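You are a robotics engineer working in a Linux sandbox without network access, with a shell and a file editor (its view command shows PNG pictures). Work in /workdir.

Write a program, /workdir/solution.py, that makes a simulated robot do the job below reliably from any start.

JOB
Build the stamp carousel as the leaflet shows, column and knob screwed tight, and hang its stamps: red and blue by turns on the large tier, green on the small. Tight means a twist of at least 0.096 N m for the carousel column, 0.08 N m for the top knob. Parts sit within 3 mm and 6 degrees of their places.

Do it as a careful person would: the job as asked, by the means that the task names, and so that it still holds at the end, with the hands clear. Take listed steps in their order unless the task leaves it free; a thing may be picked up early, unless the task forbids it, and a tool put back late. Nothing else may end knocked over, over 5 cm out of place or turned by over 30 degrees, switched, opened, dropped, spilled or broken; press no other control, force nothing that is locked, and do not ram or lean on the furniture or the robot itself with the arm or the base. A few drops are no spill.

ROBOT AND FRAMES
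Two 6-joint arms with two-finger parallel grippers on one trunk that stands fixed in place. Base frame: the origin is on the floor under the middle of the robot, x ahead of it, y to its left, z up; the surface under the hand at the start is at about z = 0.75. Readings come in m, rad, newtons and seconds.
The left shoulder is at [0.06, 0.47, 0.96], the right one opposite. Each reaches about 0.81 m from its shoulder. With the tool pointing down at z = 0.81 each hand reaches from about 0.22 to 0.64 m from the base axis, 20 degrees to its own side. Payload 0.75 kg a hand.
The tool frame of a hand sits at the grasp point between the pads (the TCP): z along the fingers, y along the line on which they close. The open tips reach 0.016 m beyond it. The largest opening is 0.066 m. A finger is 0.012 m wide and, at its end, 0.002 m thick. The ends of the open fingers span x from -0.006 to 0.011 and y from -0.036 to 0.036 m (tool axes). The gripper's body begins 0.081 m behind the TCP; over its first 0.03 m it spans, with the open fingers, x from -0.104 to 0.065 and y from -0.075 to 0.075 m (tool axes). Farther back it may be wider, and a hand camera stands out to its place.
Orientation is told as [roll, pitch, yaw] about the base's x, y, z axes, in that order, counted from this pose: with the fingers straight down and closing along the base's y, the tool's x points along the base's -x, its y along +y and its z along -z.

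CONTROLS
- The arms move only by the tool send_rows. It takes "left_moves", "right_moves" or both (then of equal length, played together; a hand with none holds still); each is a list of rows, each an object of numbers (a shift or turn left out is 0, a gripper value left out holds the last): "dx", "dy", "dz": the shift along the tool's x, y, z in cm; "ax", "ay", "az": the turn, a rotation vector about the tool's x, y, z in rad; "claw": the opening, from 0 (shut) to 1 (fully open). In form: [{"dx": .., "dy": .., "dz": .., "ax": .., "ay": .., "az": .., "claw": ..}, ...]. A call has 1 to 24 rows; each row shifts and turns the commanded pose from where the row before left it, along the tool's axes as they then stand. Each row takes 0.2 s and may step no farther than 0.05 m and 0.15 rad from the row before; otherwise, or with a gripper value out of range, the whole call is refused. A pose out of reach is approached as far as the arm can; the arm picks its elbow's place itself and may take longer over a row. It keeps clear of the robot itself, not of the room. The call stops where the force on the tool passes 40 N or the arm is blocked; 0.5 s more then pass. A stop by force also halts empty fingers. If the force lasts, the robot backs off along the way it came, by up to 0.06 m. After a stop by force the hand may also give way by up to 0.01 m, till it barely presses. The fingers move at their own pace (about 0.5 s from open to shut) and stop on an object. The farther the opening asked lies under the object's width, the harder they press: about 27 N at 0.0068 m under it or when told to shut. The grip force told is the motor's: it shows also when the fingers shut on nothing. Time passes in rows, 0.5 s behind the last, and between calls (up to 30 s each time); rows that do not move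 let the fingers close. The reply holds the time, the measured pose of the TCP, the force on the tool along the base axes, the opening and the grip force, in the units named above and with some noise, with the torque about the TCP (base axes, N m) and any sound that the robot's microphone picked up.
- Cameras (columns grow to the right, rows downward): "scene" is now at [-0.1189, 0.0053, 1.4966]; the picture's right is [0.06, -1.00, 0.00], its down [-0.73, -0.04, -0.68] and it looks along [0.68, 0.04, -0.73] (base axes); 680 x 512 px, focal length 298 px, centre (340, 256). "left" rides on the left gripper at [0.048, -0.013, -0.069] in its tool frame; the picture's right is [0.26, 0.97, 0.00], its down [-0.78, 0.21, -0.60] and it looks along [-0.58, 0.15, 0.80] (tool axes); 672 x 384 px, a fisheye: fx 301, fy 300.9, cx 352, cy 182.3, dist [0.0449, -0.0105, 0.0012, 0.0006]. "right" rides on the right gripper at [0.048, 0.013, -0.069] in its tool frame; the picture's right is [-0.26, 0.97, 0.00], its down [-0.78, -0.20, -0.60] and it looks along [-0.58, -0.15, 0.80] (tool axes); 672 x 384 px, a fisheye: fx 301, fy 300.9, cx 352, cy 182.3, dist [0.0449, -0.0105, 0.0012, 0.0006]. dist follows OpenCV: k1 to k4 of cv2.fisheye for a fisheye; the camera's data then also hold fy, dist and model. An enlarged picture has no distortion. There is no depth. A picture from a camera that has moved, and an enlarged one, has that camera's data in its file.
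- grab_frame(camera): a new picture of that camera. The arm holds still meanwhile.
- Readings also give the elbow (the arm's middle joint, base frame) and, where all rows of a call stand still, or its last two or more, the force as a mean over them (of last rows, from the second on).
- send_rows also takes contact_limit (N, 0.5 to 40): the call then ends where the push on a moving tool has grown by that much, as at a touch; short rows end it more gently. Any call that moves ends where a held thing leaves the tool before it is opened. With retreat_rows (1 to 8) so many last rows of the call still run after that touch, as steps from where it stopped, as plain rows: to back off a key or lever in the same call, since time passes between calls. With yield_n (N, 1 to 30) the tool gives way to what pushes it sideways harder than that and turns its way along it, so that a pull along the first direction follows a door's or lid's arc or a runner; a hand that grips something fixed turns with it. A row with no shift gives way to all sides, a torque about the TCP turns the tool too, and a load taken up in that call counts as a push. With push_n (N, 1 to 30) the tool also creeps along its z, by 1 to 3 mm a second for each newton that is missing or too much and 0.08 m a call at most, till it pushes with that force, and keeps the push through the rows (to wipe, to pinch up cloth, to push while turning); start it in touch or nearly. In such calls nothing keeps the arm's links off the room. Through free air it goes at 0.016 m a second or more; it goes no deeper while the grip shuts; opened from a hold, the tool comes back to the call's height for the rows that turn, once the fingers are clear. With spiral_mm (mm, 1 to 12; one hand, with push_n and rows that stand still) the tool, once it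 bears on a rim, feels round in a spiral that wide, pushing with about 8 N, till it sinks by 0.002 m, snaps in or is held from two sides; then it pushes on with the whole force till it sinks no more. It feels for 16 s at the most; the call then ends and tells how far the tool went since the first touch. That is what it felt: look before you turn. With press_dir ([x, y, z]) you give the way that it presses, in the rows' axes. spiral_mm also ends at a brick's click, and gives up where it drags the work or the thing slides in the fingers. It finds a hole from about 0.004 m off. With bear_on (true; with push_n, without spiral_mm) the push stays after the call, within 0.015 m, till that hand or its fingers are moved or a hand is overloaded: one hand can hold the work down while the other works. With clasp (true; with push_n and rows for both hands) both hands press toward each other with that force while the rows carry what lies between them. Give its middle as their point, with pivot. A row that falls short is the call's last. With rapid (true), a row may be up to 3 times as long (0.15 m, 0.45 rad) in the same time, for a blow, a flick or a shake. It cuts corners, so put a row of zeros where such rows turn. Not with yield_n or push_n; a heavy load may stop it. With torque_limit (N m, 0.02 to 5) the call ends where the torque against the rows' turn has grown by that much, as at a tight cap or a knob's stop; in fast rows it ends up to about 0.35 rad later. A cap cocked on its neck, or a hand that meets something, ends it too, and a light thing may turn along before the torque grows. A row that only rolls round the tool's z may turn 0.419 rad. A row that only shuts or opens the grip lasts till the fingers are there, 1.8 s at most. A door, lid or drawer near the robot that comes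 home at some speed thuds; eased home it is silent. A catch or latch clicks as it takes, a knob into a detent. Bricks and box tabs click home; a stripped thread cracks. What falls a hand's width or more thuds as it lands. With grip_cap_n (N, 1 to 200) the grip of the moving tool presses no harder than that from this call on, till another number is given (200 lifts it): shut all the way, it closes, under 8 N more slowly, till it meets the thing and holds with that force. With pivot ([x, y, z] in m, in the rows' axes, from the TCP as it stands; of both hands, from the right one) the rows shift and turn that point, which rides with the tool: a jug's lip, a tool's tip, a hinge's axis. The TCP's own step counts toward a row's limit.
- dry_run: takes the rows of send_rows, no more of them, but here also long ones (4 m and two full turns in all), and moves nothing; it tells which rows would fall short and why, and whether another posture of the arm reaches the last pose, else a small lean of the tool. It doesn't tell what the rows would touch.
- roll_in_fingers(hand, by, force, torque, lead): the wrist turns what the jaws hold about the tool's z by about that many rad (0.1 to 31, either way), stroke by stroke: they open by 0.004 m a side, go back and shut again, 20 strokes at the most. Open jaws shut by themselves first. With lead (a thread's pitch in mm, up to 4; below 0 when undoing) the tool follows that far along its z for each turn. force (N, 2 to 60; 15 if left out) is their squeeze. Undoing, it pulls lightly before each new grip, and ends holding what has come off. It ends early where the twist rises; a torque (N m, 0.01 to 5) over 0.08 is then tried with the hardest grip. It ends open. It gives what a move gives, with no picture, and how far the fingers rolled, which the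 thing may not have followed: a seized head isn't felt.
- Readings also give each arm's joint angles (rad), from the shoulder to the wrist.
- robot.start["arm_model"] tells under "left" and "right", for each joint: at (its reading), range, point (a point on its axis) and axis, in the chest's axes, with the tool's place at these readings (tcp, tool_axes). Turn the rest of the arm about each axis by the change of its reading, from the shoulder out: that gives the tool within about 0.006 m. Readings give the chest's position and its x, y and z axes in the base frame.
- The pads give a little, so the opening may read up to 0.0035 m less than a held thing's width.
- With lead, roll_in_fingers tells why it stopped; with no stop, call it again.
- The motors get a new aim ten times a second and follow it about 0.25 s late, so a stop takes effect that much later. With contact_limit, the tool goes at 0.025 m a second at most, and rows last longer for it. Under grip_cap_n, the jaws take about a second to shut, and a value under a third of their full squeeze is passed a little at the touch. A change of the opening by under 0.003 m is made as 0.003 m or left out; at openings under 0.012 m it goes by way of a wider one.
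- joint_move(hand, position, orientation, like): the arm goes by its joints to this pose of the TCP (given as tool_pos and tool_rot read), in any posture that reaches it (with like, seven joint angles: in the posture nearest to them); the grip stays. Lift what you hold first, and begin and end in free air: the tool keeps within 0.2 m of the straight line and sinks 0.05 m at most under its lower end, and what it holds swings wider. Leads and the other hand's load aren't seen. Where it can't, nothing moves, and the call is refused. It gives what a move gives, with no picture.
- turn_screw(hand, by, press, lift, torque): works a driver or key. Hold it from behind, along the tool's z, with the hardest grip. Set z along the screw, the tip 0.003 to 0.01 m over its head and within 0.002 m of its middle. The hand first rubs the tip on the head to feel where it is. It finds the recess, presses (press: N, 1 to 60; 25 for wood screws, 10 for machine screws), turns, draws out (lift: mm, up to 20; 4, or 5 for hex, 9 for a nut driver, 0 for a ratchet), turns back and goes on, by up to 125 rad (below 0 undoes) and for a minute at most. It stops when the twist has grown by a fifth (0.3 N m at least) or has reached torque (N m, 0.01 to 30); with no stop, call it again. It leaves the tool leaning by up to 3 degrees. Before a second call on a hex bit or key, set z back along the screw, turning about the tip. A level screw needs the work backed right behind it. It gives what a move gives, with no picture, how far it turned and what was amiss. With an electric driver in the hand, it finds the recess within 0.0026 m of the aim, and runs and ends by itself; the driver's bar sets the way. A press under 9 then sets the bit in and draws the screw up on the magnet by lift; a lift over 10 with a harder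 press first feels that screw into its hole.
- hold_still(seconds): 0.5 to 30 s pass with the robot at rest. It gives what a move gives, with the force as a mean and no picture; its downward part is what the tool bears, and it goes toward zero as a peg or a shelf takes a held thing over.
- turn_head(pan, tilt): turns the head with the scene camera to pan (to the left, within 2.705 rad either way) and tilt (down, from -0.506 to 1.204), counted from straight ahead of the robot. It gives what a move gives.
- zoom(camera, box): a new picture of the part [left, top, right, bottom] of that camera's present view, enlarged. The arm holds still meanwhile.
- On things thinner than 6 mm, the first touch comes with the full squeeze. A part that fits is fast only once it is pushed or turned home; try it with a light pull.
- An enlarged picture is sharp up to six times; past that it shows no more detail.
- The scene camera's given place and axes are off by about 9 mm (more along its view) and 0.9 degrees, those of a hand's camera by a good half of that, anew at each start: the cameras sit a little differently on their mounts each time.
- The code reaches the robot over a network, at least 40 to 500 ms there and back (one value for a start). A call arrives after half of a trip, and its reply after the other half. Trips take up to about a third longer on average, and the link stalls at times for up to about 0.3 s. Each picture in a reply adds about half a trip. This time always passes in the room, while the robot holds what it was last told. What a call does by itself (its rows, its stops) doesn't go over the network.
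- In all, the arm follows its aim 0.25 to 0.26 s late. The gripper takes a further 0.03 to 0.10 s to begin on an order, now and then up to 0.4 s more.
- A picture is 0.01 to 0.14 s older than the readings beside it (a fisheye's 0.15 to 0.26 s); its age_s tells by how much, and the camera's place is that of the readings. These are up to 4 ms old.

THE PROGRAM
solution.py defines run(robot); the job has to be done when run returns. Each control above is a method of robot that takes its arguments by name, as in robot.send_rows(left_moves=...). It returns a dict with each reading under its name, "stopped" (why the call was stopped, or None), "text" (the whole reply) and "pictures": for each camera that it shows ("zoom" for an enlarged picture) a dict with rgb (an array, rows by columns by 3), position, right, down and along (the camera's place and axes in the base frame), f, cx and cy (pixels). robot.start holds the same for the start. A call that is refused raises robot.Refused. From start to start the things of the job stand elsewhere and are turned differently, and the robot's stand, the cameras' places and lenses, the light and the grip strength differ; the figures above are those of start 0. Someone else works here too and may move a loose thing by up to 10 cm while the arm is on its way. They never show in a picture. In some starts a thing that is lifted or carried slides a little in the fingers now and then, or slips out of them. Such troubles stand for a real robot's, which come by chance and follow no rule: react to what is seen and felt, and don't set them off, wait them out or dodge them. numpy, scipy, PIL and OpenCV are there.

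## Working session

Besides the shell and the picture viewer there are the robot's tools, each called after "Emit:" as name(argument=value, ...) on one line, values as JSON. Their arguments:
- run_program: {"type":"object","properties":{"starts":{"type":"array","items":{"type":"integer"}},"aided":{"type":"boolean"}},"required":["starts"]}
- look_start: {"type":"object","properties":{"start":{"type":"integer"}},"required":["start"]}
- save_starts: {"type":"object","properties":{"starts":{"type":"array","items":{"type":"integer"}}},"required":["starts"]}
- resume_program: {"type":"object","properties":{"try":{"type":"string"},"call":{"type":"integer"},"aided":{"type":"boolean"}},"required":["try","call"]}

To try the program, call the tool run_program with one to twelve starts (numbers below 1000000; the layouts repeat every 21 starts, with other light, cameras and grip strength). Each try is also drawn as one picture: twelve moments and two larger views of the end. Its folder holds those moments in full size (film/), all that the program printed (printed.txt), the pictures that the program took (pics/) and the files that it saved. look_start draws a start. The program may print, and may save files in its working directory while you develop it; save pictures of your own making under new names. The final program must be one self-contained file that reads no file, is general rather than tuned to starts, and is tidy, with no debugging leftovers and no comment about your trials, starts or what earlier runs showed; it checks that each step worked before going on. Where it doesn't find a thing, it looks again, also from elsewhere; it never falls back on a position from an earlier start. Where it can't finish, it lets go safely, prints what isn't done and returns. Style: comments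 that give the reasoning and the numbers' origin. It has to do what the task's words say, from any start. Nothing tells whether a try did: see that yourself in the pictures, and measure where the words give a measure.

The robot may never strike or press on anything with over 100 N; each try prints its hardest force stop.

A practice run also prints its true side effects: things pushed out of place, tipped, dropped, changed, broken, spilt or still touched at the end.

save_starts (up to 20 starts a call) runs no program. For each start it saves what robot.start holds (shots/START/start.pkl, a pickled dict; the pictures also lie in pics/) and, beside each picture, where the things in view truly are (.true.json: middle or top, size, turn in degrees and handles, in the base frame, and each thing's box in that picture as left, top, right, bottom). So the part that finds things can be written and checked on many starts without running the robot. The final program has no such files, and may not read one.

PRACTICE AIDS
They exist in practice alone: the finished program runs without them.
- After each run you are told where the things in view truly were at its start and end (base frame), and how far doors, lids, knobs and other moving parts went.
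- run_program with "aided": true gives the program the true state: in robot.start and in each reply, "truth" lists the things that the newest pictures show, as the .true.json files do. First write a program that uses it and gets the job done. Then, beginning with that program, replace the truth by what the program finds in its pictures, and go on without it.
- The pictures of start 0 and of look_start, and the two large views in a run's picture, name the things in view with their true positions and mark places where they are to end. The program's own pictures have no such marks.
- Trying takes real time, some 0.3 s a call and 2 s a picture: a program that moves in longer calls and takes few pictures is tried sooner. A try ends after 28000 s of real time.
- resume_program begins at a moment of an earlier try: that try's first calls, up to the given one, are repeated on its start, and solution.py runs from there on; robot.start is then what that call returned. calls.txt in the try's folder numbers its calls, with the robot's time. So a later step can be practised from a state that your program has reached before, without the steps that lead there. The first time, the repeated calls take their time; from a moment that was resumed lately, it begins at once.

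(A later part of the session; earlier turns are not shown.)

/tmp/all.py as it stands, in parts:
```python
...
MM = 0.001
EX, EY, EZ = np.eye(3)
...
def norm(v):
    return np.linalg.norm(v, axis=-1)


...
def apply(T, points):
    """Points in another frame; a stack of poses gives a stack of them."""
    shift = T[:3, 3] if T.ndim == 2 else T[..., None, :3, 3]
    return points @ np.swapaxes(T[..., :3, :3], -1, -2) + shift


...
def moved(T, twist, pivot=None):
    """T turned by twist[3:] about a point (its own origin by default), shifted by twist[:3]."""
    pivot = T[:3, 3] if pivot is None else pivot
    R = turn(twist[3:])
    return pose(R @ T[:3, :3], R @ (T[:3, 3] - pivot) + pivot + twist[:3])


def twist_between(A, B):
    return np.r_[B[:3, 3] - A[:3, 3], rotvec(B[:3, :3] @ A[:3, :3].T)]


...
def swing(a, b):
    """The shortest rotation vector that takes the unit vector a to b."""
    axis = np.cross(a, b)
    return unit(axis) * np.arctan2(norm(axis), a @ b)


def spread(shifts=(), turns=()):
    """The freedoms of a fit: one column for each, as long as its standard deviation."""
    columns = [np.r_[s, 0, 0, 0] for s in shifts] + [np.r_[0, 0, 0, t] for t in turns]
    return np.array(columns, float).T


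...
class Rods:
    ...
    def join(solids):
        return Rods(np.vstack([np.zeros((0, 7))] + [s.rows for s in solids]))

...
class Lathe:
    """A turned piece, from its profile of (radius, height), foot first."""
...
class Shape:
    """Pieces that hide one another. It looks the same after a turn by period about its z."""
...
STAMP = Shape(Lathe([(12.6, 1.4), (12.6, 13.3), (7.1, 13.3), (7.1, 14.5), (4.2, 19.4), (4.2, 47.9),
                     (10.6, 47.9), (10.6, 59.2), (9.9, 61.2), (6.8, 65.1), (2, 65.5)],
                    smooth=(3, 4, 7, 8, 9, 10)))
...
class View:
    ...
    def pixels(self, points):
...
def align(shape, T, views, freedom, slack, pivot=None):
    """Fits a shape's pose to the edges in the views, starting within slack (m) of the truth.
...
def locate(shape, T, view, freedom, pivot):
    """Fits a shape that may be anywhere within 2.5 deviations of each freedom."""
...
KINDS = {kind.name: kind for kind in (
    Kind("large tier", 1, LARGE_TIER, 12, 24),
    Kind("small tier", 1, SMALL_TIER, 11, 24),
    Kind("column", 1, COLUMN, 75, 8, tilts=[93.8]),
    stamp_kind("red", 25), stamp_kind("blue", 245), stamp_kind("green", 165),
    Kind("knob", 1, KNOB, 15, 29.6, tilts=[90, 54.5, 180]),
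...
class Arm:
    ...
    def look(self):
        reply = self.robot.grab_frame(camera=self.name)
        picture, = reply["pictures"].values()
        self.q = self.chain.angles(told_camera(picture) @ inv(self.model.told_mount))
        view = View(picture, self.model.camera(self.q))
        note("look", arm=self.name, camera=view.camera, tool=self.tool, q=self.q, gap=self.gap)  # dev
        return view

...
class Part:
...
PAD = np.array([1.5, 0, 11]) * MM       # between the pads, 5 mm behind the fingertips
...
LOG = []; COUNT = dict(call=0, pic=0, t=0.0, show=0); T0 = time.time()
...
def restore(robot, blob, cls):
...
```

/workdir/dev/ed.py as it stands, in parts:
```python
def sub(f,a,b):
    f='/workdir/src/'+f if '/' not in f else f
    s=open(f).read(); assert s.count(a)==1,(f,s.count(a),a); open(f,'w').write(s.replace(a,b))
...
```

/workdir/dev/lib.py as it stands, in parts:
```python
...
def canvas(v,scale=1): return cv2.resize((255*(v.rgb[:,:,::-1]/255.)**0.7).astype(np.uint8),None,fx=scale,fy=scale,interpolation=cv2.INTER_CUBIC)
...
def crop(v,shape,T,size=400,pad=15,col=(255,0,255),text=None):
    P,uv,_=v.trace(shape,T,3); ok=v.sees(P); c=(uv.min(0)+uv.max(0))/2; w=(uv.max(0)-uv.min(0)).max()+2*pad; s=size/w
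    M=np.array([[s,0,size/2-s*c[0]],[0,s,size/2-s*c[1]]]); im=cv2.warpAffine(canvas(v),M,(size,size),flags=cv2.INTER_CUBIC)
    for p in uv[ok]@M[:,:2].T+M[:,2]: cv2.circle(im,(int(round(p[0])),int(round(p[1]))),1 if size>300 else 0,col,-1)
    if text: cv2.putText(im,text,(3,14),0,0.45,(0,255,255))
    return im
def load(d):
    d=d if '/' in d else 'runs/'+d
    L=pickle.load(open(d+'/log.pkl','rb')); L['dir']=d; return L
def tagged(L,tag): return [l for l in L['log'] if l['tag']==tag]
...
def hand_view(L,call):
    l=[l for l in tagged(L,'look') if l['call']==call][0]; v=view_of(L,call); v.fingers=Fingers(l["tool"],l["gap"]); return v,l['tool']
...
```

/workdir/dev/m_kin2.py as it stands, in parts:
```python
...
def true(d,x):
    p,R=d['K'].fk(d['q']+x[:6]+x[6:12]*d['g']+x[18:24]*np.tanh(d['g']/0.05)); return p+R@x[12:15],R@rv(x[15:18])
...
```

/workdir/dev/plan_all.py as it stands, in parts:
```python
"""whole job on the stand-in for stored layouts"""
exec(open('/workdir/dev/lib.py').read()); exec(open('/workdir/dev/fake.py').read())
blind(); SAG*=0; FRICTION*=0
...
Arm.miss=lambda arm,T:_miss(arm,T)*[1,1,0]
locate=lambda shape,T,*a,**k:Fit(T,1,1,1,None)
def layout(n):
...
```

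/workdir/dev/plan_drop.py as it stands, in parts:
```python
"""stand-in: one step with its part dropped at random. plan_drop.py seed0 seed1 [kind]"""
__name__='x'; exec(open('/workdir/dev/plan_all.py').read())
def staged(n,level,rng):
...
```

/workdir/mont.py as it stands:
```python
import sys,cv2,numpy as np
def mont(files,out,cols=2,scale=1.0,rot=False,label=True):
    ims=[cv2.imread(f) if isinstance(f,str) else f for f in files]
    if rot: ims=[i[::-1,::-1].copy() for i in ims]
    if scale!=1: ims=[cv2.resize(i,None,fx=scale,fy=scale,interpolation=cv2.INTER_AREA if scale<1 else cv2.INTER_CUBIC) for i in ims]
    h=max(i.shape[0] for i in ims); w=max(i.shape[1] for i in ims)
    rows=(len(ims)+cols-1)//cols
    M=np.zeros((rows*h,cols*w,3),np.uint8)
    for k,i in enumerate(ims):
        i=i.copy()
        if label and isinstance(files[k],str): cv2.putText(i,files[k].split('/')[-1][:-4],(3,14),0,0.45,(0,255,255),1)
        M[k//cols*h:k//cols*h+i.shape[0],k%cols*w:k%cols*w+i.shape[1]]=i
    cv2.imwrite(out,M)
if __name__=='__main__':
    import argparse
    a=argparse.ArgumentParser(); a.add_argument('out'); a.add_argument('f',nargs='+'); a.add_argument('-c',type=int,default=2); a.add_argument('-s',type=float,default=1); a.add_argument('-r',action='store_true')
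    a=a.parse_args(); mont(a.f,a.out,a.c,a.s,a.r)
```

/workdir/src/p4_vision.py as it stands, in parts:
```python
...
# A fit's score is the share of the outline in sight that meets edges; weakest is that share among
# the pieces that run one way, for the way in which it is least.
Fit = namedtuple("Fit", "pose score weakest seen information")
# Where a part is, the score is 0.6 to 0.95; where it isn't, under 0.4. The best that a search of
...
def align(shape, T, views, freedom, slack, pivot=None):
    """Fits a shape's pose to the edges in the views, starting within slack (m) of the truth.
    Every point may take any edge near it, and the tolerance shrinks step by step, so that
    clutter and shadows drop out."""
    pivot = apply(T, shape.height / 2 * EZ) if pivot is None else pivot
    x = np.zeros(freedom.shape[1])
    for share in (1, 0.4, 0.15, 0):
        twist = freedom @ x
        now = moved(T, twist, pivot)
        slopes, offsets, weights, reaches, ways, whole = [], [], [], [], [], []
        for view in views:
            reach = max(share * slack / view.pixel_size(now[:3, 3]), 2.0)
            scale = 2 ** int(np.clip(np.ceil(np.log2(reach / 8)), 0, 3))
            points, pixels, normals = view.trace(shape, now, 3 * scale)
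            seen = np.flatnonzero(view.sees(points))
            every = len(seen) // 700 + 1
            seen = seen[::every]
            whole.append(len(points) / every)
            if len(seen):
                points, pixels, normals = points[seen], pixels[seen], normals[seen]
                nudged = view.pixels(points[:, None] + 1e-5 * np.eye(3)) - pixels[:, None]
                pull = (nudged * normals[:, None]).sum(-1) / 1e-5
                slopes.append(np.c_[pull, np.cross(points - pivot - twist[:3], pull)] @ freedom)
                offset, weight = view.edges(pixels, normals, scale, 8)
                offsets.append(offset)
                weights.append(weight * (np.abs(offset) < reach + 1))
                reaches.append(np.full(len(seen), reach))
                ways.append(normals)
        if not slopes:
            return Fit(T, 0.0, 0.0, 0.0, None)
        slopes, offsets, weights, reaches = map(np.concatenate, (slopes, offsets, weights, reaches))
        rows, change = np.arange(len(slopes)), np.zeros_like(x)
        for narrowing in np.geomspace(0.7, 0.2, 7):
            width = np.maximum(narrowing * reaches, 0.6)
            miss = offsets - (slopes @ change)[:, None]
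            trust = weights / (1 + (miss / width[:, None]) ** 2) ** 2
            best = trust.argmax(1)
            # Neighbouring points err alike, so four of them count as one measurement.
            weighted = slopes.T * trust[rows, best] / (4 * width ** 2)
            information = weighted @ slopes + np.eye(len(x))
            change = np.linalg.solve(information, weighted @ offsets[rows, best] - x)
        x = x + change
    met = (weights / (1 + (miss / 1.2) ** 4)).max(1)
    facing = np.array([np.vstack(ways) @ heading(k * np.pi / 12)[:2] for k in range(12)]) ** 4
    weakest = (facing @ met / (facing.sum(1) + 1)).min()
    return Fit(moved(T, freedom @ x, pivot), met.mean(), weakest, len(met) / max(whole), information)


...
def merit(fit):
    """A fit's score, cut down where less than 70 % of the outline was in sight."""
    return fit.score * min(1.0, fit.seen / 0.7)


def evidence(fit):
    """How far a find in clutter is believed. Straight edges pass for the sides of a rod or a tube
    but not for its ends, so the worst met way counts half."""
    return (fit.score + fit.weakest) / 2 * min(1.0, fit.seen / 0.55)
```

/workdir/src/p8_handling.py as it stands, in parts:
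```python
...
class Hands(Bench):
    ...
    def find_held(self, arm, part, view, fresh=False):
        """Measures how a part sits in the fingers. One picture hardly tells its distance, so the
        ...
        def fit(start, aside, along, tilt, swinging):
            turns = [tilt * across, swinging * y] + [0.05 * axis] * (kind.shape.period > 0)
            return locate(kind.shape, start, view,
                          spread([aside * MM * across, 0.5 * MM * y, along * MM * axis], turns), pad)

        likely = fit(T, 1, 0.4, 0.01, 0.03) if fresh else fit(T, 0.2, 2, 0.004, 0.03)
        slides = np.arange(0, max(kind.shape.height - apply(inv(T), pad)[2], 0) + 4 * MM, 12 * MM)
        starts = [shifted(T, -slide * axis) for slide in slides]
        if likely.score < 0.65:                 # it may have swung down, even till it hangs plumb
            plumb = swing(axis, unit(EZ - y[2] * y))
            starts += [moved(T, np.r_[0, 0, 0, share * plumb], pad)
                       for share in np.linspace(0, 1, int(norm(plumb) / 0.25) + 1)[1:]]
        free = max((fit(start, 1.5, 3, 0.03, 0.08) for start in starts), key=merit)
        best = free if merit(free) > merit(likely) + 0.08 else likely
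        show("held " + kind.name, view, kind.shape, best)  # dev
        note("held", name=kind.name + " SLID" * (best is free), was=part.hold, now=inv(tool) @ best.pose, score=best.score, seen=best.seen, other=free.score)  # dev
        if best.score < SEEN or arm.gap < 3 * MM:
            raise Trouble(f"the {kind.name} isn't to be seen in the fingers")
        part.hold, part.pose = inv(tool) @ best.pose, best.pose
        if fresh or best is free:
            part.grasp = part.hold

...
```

View /tmp/a.png

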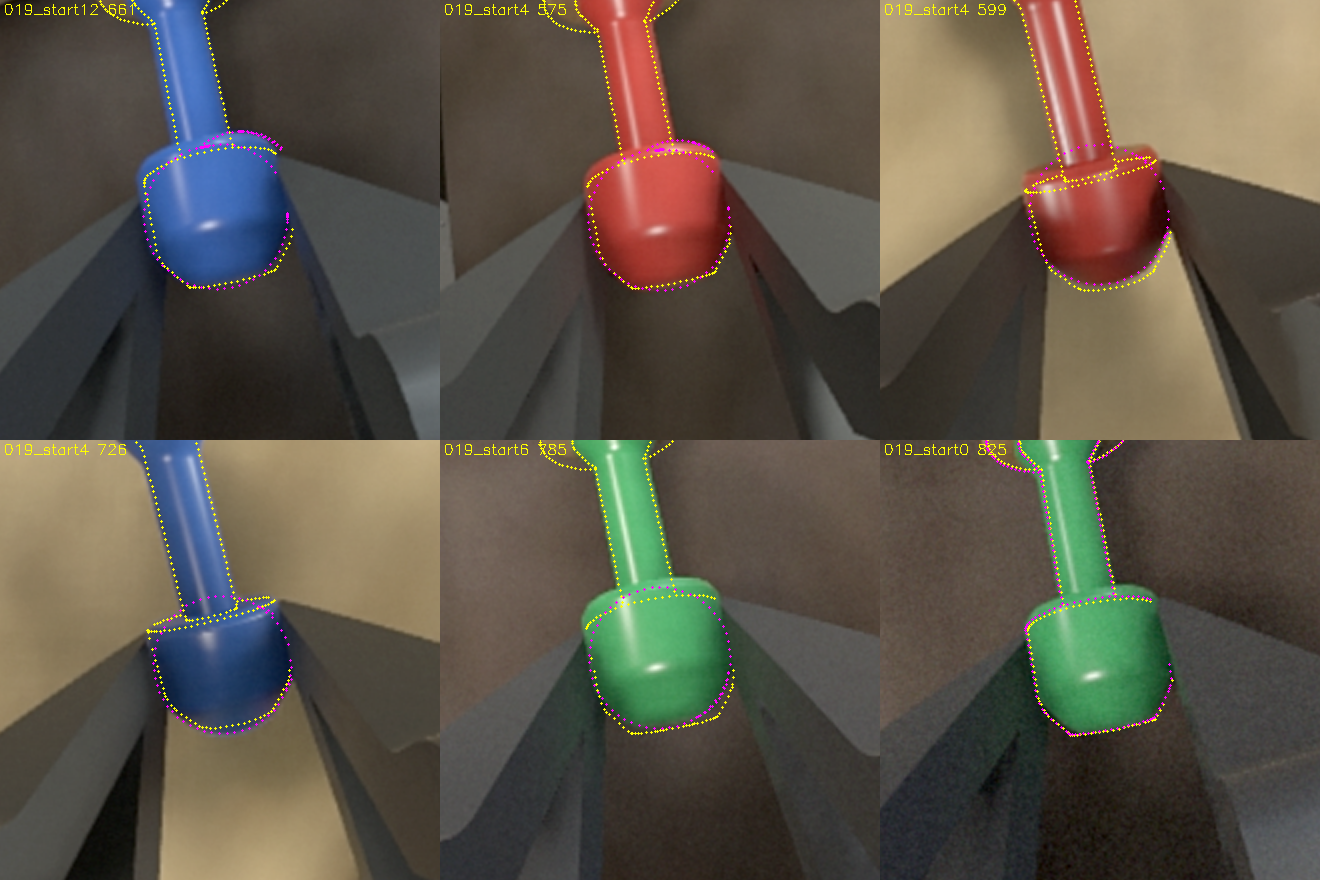

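```bash
cd /workdir && cat > /tmp/e1.py <<'E'
exec(open('/workdir/dev/ed.py').read())
sub('p4_vision.py','''# the pieces that run one way, for the way in which it is least.
Fit = namedtuple("Fit", "pose score weakest seen information")''','''# the pieces that run one way, for the way in which it is least. Seen is the share of the outline that
# is in sight, and length the number of its points.
Fit = namedtuple("Fit", "pose score weakest seen length information")''')
sub('p4_vision.py','''        slopes, offsets, weights, reaches, ways, whole = [], [], [], [], [], []
''','''        slopes, offsets, weights, reaches, ways, whole, length = [], [], [], [], [], [], 0
''')
sub('p4_vision.py','''            every = len(seen) // 700 + 1
''','''            every, length = len(seen) // 700 + 1, length + len(seen)
''')
sub('p4_vision.py','Fit(T, 0.0, 0.0, 0.0, None)','Fit(T, 0.0, 0.0, 0.0, 0, None)')
sub('p4_vision.py','''    return Fit(moved(T, freedom @ x, pivot), met.mean(), weakest, len(met) / max(whole), information)''',
'''    return Fit(moved(T, freedom @ x, pivot), met.mean(), weakest, len(met) / max(whole), length,
               information)''')
sub('p4_vision.py','''def evidence(fit):''','''def gain(fit):
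    """How much more of the picture's edges a fit explains than chance would. Seen end-on, a stamp is
    a mere circle, which its head alone matches with a good score but little gain."""
    return (fit.score - 0.35) * fit.length


def evidence(fit):''')
sub('p8_handling.py','''        free = max((fit(start, 1.5, 3, 0.03, 0.08) for start in starts), key=merit)
        best = free if merit(free) > merit(likely) + 0.08 else likely
''','''        free = max((fit(start, 1.5, 3, 0.03, 0.08) for start in starts), key=gain)
        best = free if merit(free) > merit(likely) + 0.08 and gain(free) > gain(likely) else likely
''')
sub('dev/plan_all.py'.join(['/workdir/','']),'Fit(T,1,1,1,None)','Fit(T,1,1,1,100,None)')
E
python3 /tmp/e1.py; grep -n "Fit(" dev/*.py | head
cat > dev/b_held.py <<'E'
"""re-run find_held on the logged pictures: b_held.py RUN..."""
exec(open('/workdir/dev/lib.py').read())
for d in sys.argv[1:]:
    L=load(d); grasp=None; fresh=False; b=None; n=0
    for l in L['log']:
        if l['tag']=='state':
            class R: pass
            b=restore(R(),copy.deepcopy(dict(start=L['start'],state=l['state'])),Job)
        if l['tag']=='gripped': grasp=l['hold']; fresh=True
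        if l['tag']=='held':
            k=KINDS[l['name'].replace(' SLID','')]
            if l['score']<.7 or 'SLID' in l['name']:
                v,tool=hand_view(L,l['call']); look=[x for x in tagged(L,'look') if x['call']==l['call']][0]
                class A: pass
                a=A(); a.tool=tool; a.gap=look['gap']; p=Part(k,tool@grasp); p.grasp=grasp; p.hold=l['was']
                b2=copy.copy(b); b2.loose=[]; LOG.clear()
                try: b2.find_held(a,p,v,fresh); e=''
                except Trouble as x: e=str(x)
                m=[x for x in LOG if x['tag']=='held'][-1]; g=k.grip*EZ
                rot=np.degrees(norm(swing(l['now'][:3,2],m['now'][:3,2]))); dd=norm(apply(l['now'],g)-apply(m['now'],g))*1e3; n+=1
                if rot>1 or dd>.7 or e: print(d,l['call'],'fresh' if fresh else 'later',l['name'],f"{l['score']:.2f} -> {m['name']} {m['score']:.2f} rot {rot:.0f} d {dd:.1f} | vs was rot {np.degrees(norm(swing(l['was'][:3,2],m['now'][:3,2]))):.0f}",e,flush=True)
            if fresh or 'SLID' in l['name']: grasp=l['now']
            fresh=False
    print(d,n,'checked')
E
(python3 dev/b_held.py 019_start12 019_start4 019_start6 019_start0 019_start14 > /tmp/b1.txt 2>&1 &) ; python3 dev/b_held.py 019_start16 019_start10 019_start2 019_start3 019_start13 019_start19; sleep 20; cat /tmp/b1.txt
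```

```text
dev/plan_all.py:15:locate=lambda shape,T,*a,**k:Fit(T,1,1,1,100,None)
019_start16 21 checked
019_start10 17 checked
019_start2 18 checked
019_start3 9 checked
019_start13 4 checked
019_start19 4 checked
019_start12 661 fresh blue stamp SLID 0.68 -> blue stamp SLID 0.62 rot 66 d 1.9 | vs was rot 6 
019_start12 7 checked
019_start4 575 fresh red stamp SLID 0.72 -> red stamp 0.57 rot 71 d 1.5 | vs was rot 3 
019_start4 599 fresh red stamp SLID 0.66 -> red stamp 0.53 rot 102 d 4.0 | vs was rot 3 
019_start4 605 later red stamp SLID 0.72 -> red stamp SLID 0.70 rot 1 d 4.0 | vs was rot 9 
019_start4 726 fresh blue stamp SLID 0.69 -> blue stamp 0.60 rot 103 d 1.4 | vs was rot 3 
019_start4 27 checked
019_start6 785 fresh green stamp SLID 0.68 -> green stamp SLID 0.66 rot 77 d 2.6 | vs was rot 5 
019_start6 16 checked
019_start0 8 checked
019_start14 25 checked
```

```bash
cd /workdir && cat > /tmp/h3.py <<'E'
exec(open('/workdir/dev/lib.py').read())
ims=[]
for d,c in [('019_start12',661),('019_start4',575),('019_start4',599),('019_start4',726),('019_start6',785),('019_start0',825)]:
    L=load(d); l=[l for l in tagged(L,'held') if l['call']==c][0]; v,tool=hand_view(L,c)
    T=tool@l['was']; y=tool[:3,1]; ax=T[:3,2]; ac=np.cross(y,ax)
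    f=locate(STAMP,T,v,spread([3*MM*ac,1*MM*y,3*MM*ax],[.03*ac,.08*y]),apply(tool,PAD))
    f=align(STAMP,f.pose,[v],spread([3*MM*ac,1*MM*y,3*MM*ax],[.03*ac,.08*y]),2*MM,apply(tool,PAD))
    g=55.5*MM*EZ; dd=apply(f.pose,g)-apply(T,g)
    print(d,c,f'{f.score:.2f}','across,y,axis',np.array([dd@ac,dd@y,dd@ax])*1e3,np.degrees(twist_between(T,f.pose)[3:]@np.array([ac,y]).T))
    ims.append(crop(v,STAMP,f.pose,440,text=f'{d} {c} {f.score:.2f}'))
mont(ims,'/tmp/a.png',3,1)
E
python3 /tmp/h3.py
```

```text
019_start12 661 0.62 across,y,axis [-3.93  0.19 -0.43] [-0.24 -6.13]
019_start4 575 0.63 across,y,axis [-3.68  0.1   0.02] [ 0.11 -5.88]
019_start4 599 0.62 across,y,axis [ 3.4  -0.25 -1.9 ] [ 1.42 -5.1 ]
019_start4 726 0.55 across,y,axis [ 0.48 -0.18  0.9 ] [-0.6   0.25]
019_start6 785 0.65 across,y,axis [-2.69 -0.03 -1.32] [-0.54 -5.33]
019_start0 825 0.62 across,y,axis [-2.43  0.61 -0.47] [-3.14 -5.32]
```

View /tmp/a.png

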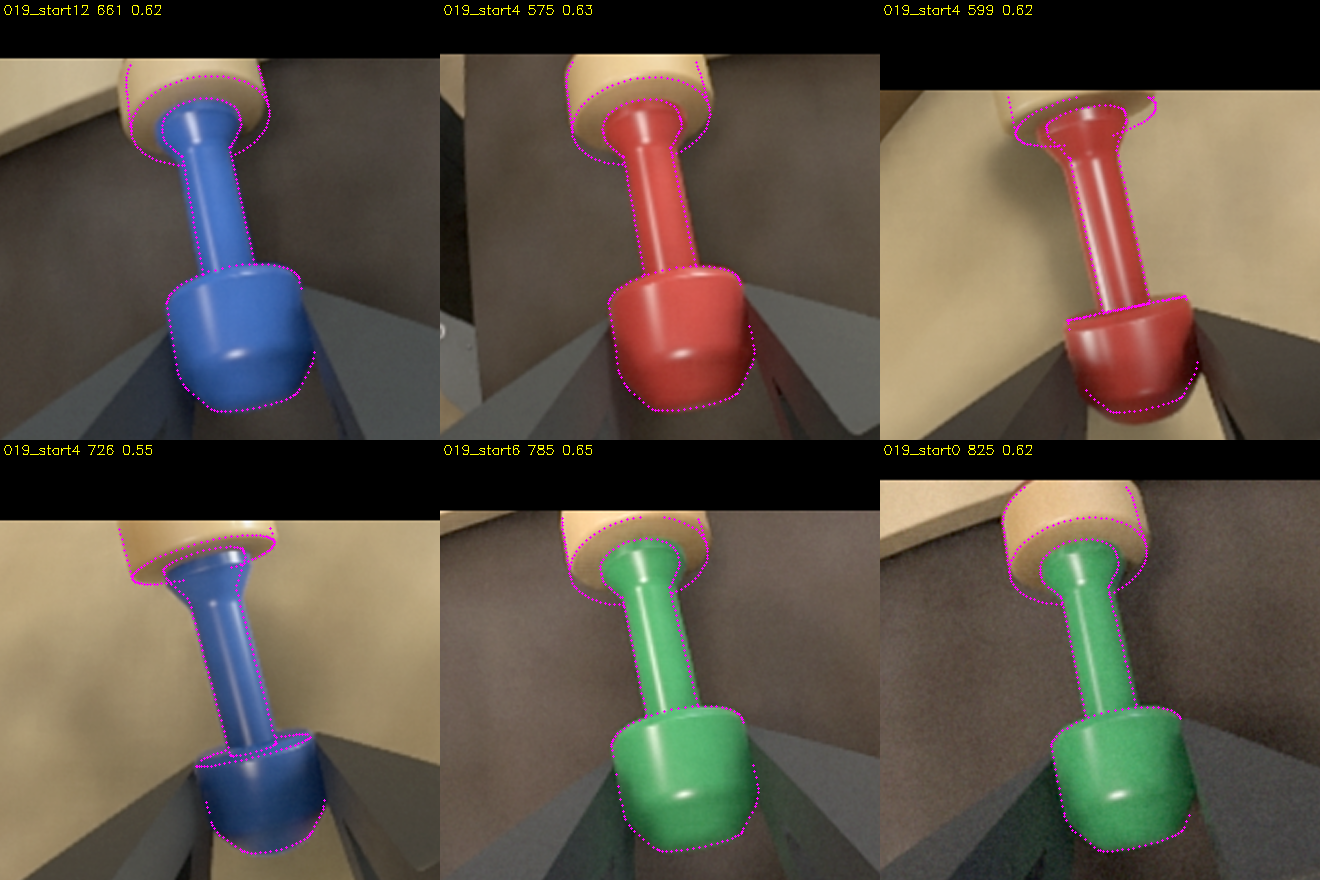

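```bash
cd /workdir && python3 - <<'E'
import json,glob
f=glob.glob('shots/5/pics/*scene*.true.json')[0]
d=json.load(open(f))
for t in (d if isinstance(d,list) else d.get('things',d)):
    print(t)
E
cat > /tmp/h4.py <<'E'
exec(open('/workdir/dev/lib.py').read())
ims=[]
for d,c in [('019_start12',661),('019_start4',726),('019_start4',707)]:
    L=load(d); l=[l for l in tagged(L,'held') if l['call']==c][0]; v,tool=hand_view(L,c)
    T=tool@l['was']
    for z in (55,12):
        x,y=v.pixels(apply(T,z*MM*EZ)).astype(int); y=max(y,55)
        ims.append(cv2.resize(canvas(v)[y-55:y+55,x-55:x+55],(440,440),interpolation=cv2.INTER_CUBIC))
mont(ims[::2]+ims[1::2],'/tmp/a.png',3,1)
E
python3 /tmp/h4.py
```

```text
{'name': 'brass bush', 'centre': [0.316, 0.105, 0.767], 'size': [0.02, 0.02, 0.01], 'yaw': 109.0, 'tilt': 0, 'foot_top_z': [0.762, 0.772], 'box': [296, 345, 303, 352]}
{'name': 'brass bush', 'centre': [0.39, 0.115, 0.767], 'size': [0.02, 0.02, 0.01], 'yaw': -90.0, 'tilt': 0, 'foot_top_z': [0.762, 0.772], 'box': [295, 324, 301, 331]}
{'name': 'spacer sleeve', 'centre': [0.54, 0.25, 0.787], 'size': [0.016, 0.016, 0.05], 'yaw': -90.0, 'tilt': 0, 'foot_top_z': [0.762, 0.812], 'box': [260, 285, 267, 297]}
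{'name': 'large tier', 'centre': [0.401, 0.25, 0.771], 'size': [0.174, 0.174, 0.019], 'yaw': -68.0, 'tilt': 0, 'foot_top_z': [0.762, 0.781], 'box': [229, 307, 284, 352]}
{'name': 'small tier', 'centre': [0.511, 0.138, 0.77], 'size': [0.122, 0.122, 0.017], 'yaw': -45.0, 'tilt': 0, 'foot_top_z': [0.762, 0.779], 'box': [279, 289, 308, 312]}
{'name': 'red round stamp', 'centre': [0.409, -0.2, 0.795], 'size': [0.026, 0.026, 0.066], 'yaw': -90.0, 'tilt': 0, 'foot_top_z': [0.762, 0.827], 'box': [388, 306, 397, 323]}
{'name': 'blue round stamp', 'centre': [0.343, -0.142, 0.795], 'size': [0.026, 0.026, 0.066], 'yaw': -90.0, 'tilt': 0, 'foot_top_z': [0.762, 0.827], 'box': [374, 324, 383, 341]}
{'name': 'red round stamp', 'centre': [0.523, -0.247, 0.795], 'size': [0.026, 0.026, 0.066], 'yaw': 141.0, 'tilt': 0, 'foot_top_z': [0.762, 0.827], 'box': [394, 280, 403, 296]}
{'name': 'blue round stamp', 'centre': [0.36, -0.37, 0.783], 'size': [0.026, 0.026, 0.066], 'yaw': -51.0, 'tilt': 0, 'foot_top_z': [0.75, 0.815], 'box': [441, 318, 453, 335]}
{'name': 'red round stamp', 'centre': [0.311, -0.4, 0.783], 'size': [0.026, 0.026, 0.066], 'yaw': 164.0, 'tilt': 0, 'foot_top_z': [0.75, 0.815], 'box': [455, 331, 469, 348]}
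{'name': 'blue round stamp', 'centre': [0.475, -0.2, 0.795], 'size': [0.026, 0.026, 0.066], 'yaw': -90.0, 'tilt': 0, 'foot_top_z': [0.762, 0.827], 'box': [384, 291, 393, 307]}
{'name': 'red round stamp', 'centre': [0.343, -0.2, 0.795], 'size': [0.026, 0.026, 0.066], 'yaw': -90.0, 'tilt': 0, 'foot_top_z': [0.762, 0.827], 'box': [392, 323, 402, 340]}
{'name': 'blue round stamp', 'centre': [0.387, -0.287, 0.795], 'size': [0.026, 0.026, 0.066], 'yaw': 135.0, 'tilt': 0, 'foot_top_z': [0.762, 0.827], 'box': [415, 310, 425, 327]}
{'name': 'green round stamp', 'centre': [0.475, -0.142, 0.795], 'size': [0.026, 0.026, 0.066], 'yaw': -90.0, 'tilt': 0, 'foot_top_z': [0.762, 0.827], 'box': [368, 291, 376, 308]}
{'name': 'green round stamp', 'centre': [0.324, -0.26, 0.795], 'size': [0.026, 0.026, 0.066], 'yaw': -85.0, 'tilt': 0, 'foot_top_z': [0.762, 0.827], 'box': [412, 327, 423, 345]}
{'name': 'green round stamp', 'centre': [0.524, -0.387, 0.783], 'size': [0.026, 0.026, 0.066], 'yaw': -13.0, 'tilt': 0, 'foot_top_z': [0.75, 0.815], 'box': [430, 281, 440, 296]}
```

View /tmp/a.png

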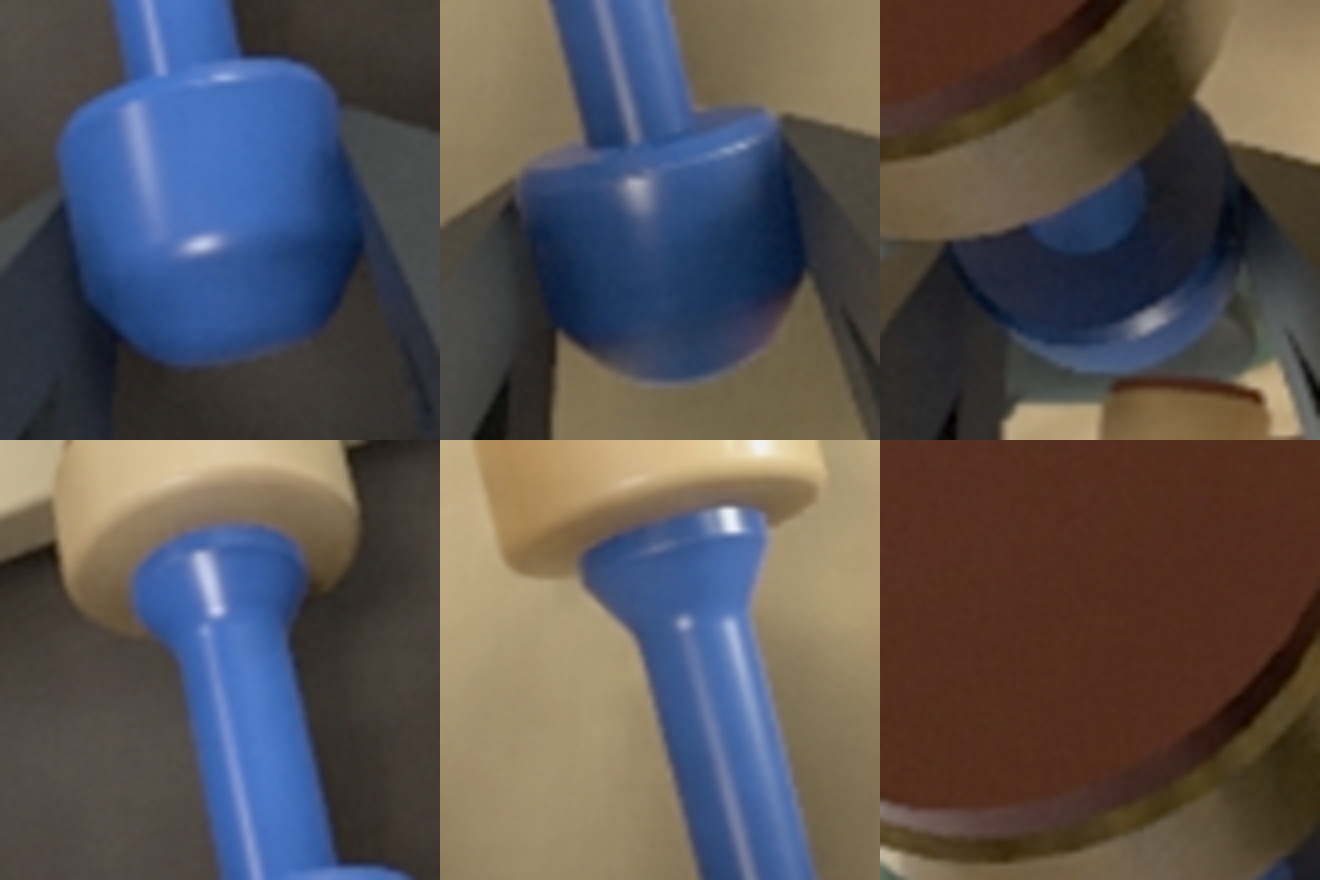

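```bash
cd /workdir && cat > dev/m_stamp.py <<'E'
exec(open('/workdir/dev/lib.py').read())
rng=np.random.default_rng(0); data=[]
for d in ['019_start12','019_start4','019_start6','019_start0','019_start14','019_start16','019_start10']:
    L=load(d); held=[l for l in tagged(L,'held') if 'stamp' in l['name']]
    lean=lambda l:np.degrees(np.arctan2(-l['was'][0,2],-l['was'][2,2]))
    odd=[l for l in held if abs(lean(l)-33)>12 and norm(swing(l['was'][:3,2],l['now'][:3,2]))<2 and abs(lean(l))<100]
    for l in [held[i] for i in rng.choice(len(held),1)]+[odd[i] for i in rng.permutation(len(odd))[:3]]:
        v,tool=hand_view(L,l['call']); T=tool@l['was']; y=tool[:3,1]; ax=T[:3,2]; ac=np.cross(y,ax)
        fr=spread([2*MM*ac,.7*MM*y,2*MM*ax],[.02*ac,.05*y]); data.append((v,T,fr,apply(tool,PAD),'held'))
    looks={l['call']:l for l in tagged(L,'look')}
    fits={l['call']:l for l in tagged(L,'fit') if l['what'].startswith('resting') and 'stamp' in l['what'] and l['score']>.6 and l['pose'][2,2]>.9}
    for c in rng.permutation(list(fits))[:2]:
        v,tool=hand_view(L,c); data.append((v,fits[c]['pose'],spread([2*MM*EX,2*MM*EY,.3*MM*EZ]),None,'rest'))
print(len(data))
P=dict(rf=12.6,zf0=1.4,zf1=12.4,rf2=11.6,zf2=13.3,rc=7.1,zc1=14.5,rn=4.2,zc2=19.4,zh0=47,rh0=9.6,zh1=48,rh=10.6,zh2=59.2,rt=6.8,zt=65.1,rm=9.9,zm=61.2)
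def shape(p,smooth): return Shape(Lathe([(p['rf'],p['zf0']),(p['rf'],p['zf1']),(p['rf2'],p['zf2']),(p['rc'],p['zf2']),(p['rc'],p['zc1']),(p['rn'],p['zc2']),(p['rn'],p['zh0']),(p['rh0'],p['zh0']),(p['rh'],p['zh1']),(p['rh'],p['zh2']),(p['rm'],p['zm']),(p['rt'],p['zt']),(2,65.5)],smooth=smooth))
SM=(2,4,5,7,8,9,10,11,12)
def total(S,update=False):
    out=[]
    for i,(v,T,fr,pv,kind) in enumerate(data):
        f=align(S,cur[i],[v],fr*.5,1*MM,pv); out.append(f.score)
        if update: cur[i]=f.pose
    return np.array(out)
cur=[locate(STAMP,T,v,fr,pv if pv is not None else apply(T,.03*EZ)).pose for v,T,fr,pv,k in data]
isheld=np.array([d[4]=='held' for d in data])
s=total(STAMP); print('old',s[isheld].mean(),s[~isheld].mean(),np.sort(s)[:5])
cur=[locate(shape(P,SM),T,v,fr,pv if pv is not None else apply(T,.03*EZ)).pose for v,T,fr,pv,k in data]
best=total(shape(P,SM),True).mean(); print('start',best,flush=True)
for step in (.6,.3,.15):
    for k in P:
        for sg in (1,-1):
            better=False
            while True:
                q=dict(P); q[k]+=sg*step*(.5 if k in('rf','rn','rh','rc') else 1)
                if q['zf1']>=q['zf2'] or q['zh0']>=q['zh1'] or q['rf2']>=q['rf'] or q['rh0']>=q['rh'] or q['zt']>=65.5 or q['zc1']<=q['zf2'] or q['rm']>=q['rh'] or q['zm']<=q['zh2']: break
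                s=total(shape(q,SM)).mean()
                if s>best+3e-4: best,P,better=s,q,True
                else: break
            if better: break
    s=total(shape(P,SM),True); best=total(shape(P,SM)).mean(); print(step,f'{best:.3f}',s[isheld].mean(),s[~isheld].mean(),np.sort(s)[:5],{k:round(x,2) for k,x in P.items()},flush=True)
for sm in [(4,5,7,8,9,10,11,12),(1,4,5,7,8,9,10,11,12),(1,2,4,5,7,8,9,10,11,12),(2,4,5,8,9,10,11,12),(2,4,5,7,9,10,11,12)]:
    print(sm,total(shape(P,sm)).mean())
S=shape(P,SM); mont([crop(data[i][0],S,cur[i],330) for i in range(0,len(data),3)][:12],'/tmp/a.png',4,1)
E
time python3 dev/m_stamp.py
```

```text
42
old 0.7261627755351254 0.8157727909259757 [0.58 0.62 0.62 0.62 0.63]
start 0.7570732998846876
0.6 0.818 0.7959868153614432 0.8541408263651957 [0.56 0.61 0.63 0.63 0.66] {'rf': 12.9, 'zf0': 1.4, 'zf1': 12.4, 'rf2': 11.6, 'zf2': 13.3, 'rc': 7.1, 'zc1': 16.3, 'rn': 4.2, 'zc2': 20.6, 'zh0': 47, 'rh0': 10.2, 'zh1': 48, 'rh': 10.9, 'zh2': 58.6, 'rt': 6.2, 'zt': 65.1, 'rm': 9.3, 'zm': 61.2}
0.3 0.832 0.8127006974474831 0.8583273831999982 [0.55 0.59 0.7  0.73 0.74] {'rf': 12.9, 'zf0': 1.4, 'zf1': 12.4, 'rf2': 11.6, 'zf2': 13.3, 'rc': 7.1, 'zc1': 16.0, 'rn': 4.35, 'zc2': 21.2, 'zh0': 46.4, 'rh0': 10.2, 'zh1': 47.7, 'rh': 10.9, 'zh2': 58.6, 'rt': 6.2, 'zt': 65.1, 'rm': 9.3, 'zm': 61.2}
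0.15 0.837 0.8219569863826025 0.8620400201890958 [0.55 0.56 0.76 0.77 0.77] {'rf': 12.9, 'zf0': 1.55, 'zf1': 12.25, 'rf2': 11.6, 'zf2': 13.45, 'rc': 7.1, 'zc1': 16.0, 'rn': 4.35, 'zc2': 21.35, 'zh0': 46.4, 'rh0': 10.2, 'zh1': 47.7, 'rh': 10.9, 'zh2': 58.6, 'rt': 6.2, 'zt': 65.1, 'rm': 9.3, 'zm': 61.2}
(4, 5, 7, 8, 9, 10, 11, 12) 0.7614385273160243
(1, 4, 5, 7, 8, 9, 10, 11, 12) 0.7668510654126576
(1, 2, 4, 5, 7, 8, 9, 10, 11, 12) 0.8545042907857395
(2, 4, 5, 8, 9, 10, 11, 12) 0.8374858578284827
(2, 4, 5, 7, 9, 10, 11, 12) 0.8228626440474064
real	1m29.847s
user	1m28.821s
sys	0m0.675s
```

```bash
cd /workdir && sed -i "s/^P=dict(.*/P=dict(rf=12.9,zf0=1.5,zf1=12.4,rf2=11.8,zf2=13.5,rc=7.1,zc1=16,rn=4.4,zc2=21.5,zh0=46.5,rh0=10,zh1=47.5,rh=10.9,zh2=58.5,rt=6.2,zt=65.2,rm=9.3,zm=61.2)/; s/for step in (.6,.3,.15)/for step in (.3,.15)/; s/^for sm in .*/for sm in []:/; s/for i in range(0,len(data),3)\]\[:12\]/for i in list(np.argsort(s)[:4])+list(range(0,len(data),5))][:12]/" dev/m_stamp.py && python3 dev/m_stamp.py
```

```text
42
old 0.7261627755351254 0.8157727909259757 [0.58 0.62 0.62 0.62 0.63]
start 0.8392516138777246
0.3 0.839 0.8289678386443519 0.8572020419111751 [0.57 0.61 0.75 0.76 0.78] {'rf': 12.9, 'zf0': 1.5, 'zf1': 12.4, 'rf2': 11.8, 'zf2': 13.5, 'rc': 7.1, 'zc1': 16, 'rn': 4.4, 'zc2': 21.5, 'zh0': 46.5, 'rh0': 10, 'zh1': 47.5, 'rh': 10.9, 'zh2': 58.5, 'rt': 6.2, 'zt': 65.2, 'rm': 9.3, 'zm': 61.2}
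0.15 0.839 0.8309451584891516 0.8591831035649505 [0.57 0.63 0.75 0.76 0.78] {'rf': 12.9, 'zf0': 1.65, 'zf1': 12.4, 'rf2': 11.5, 'zf2': 13.5, 'rc': 7.1, 'zc1': 16, 'rn': 4.4, 'zc2': 21.5, 'zh0': 46.5, 'rh0': 10, 'zh1': 47.5, 'rh': 10.9, 'zh2': 58.5, 'rt': 6.2, 'zt': 65.05, 'rm': 9.3, 'zm': 61.2}
```

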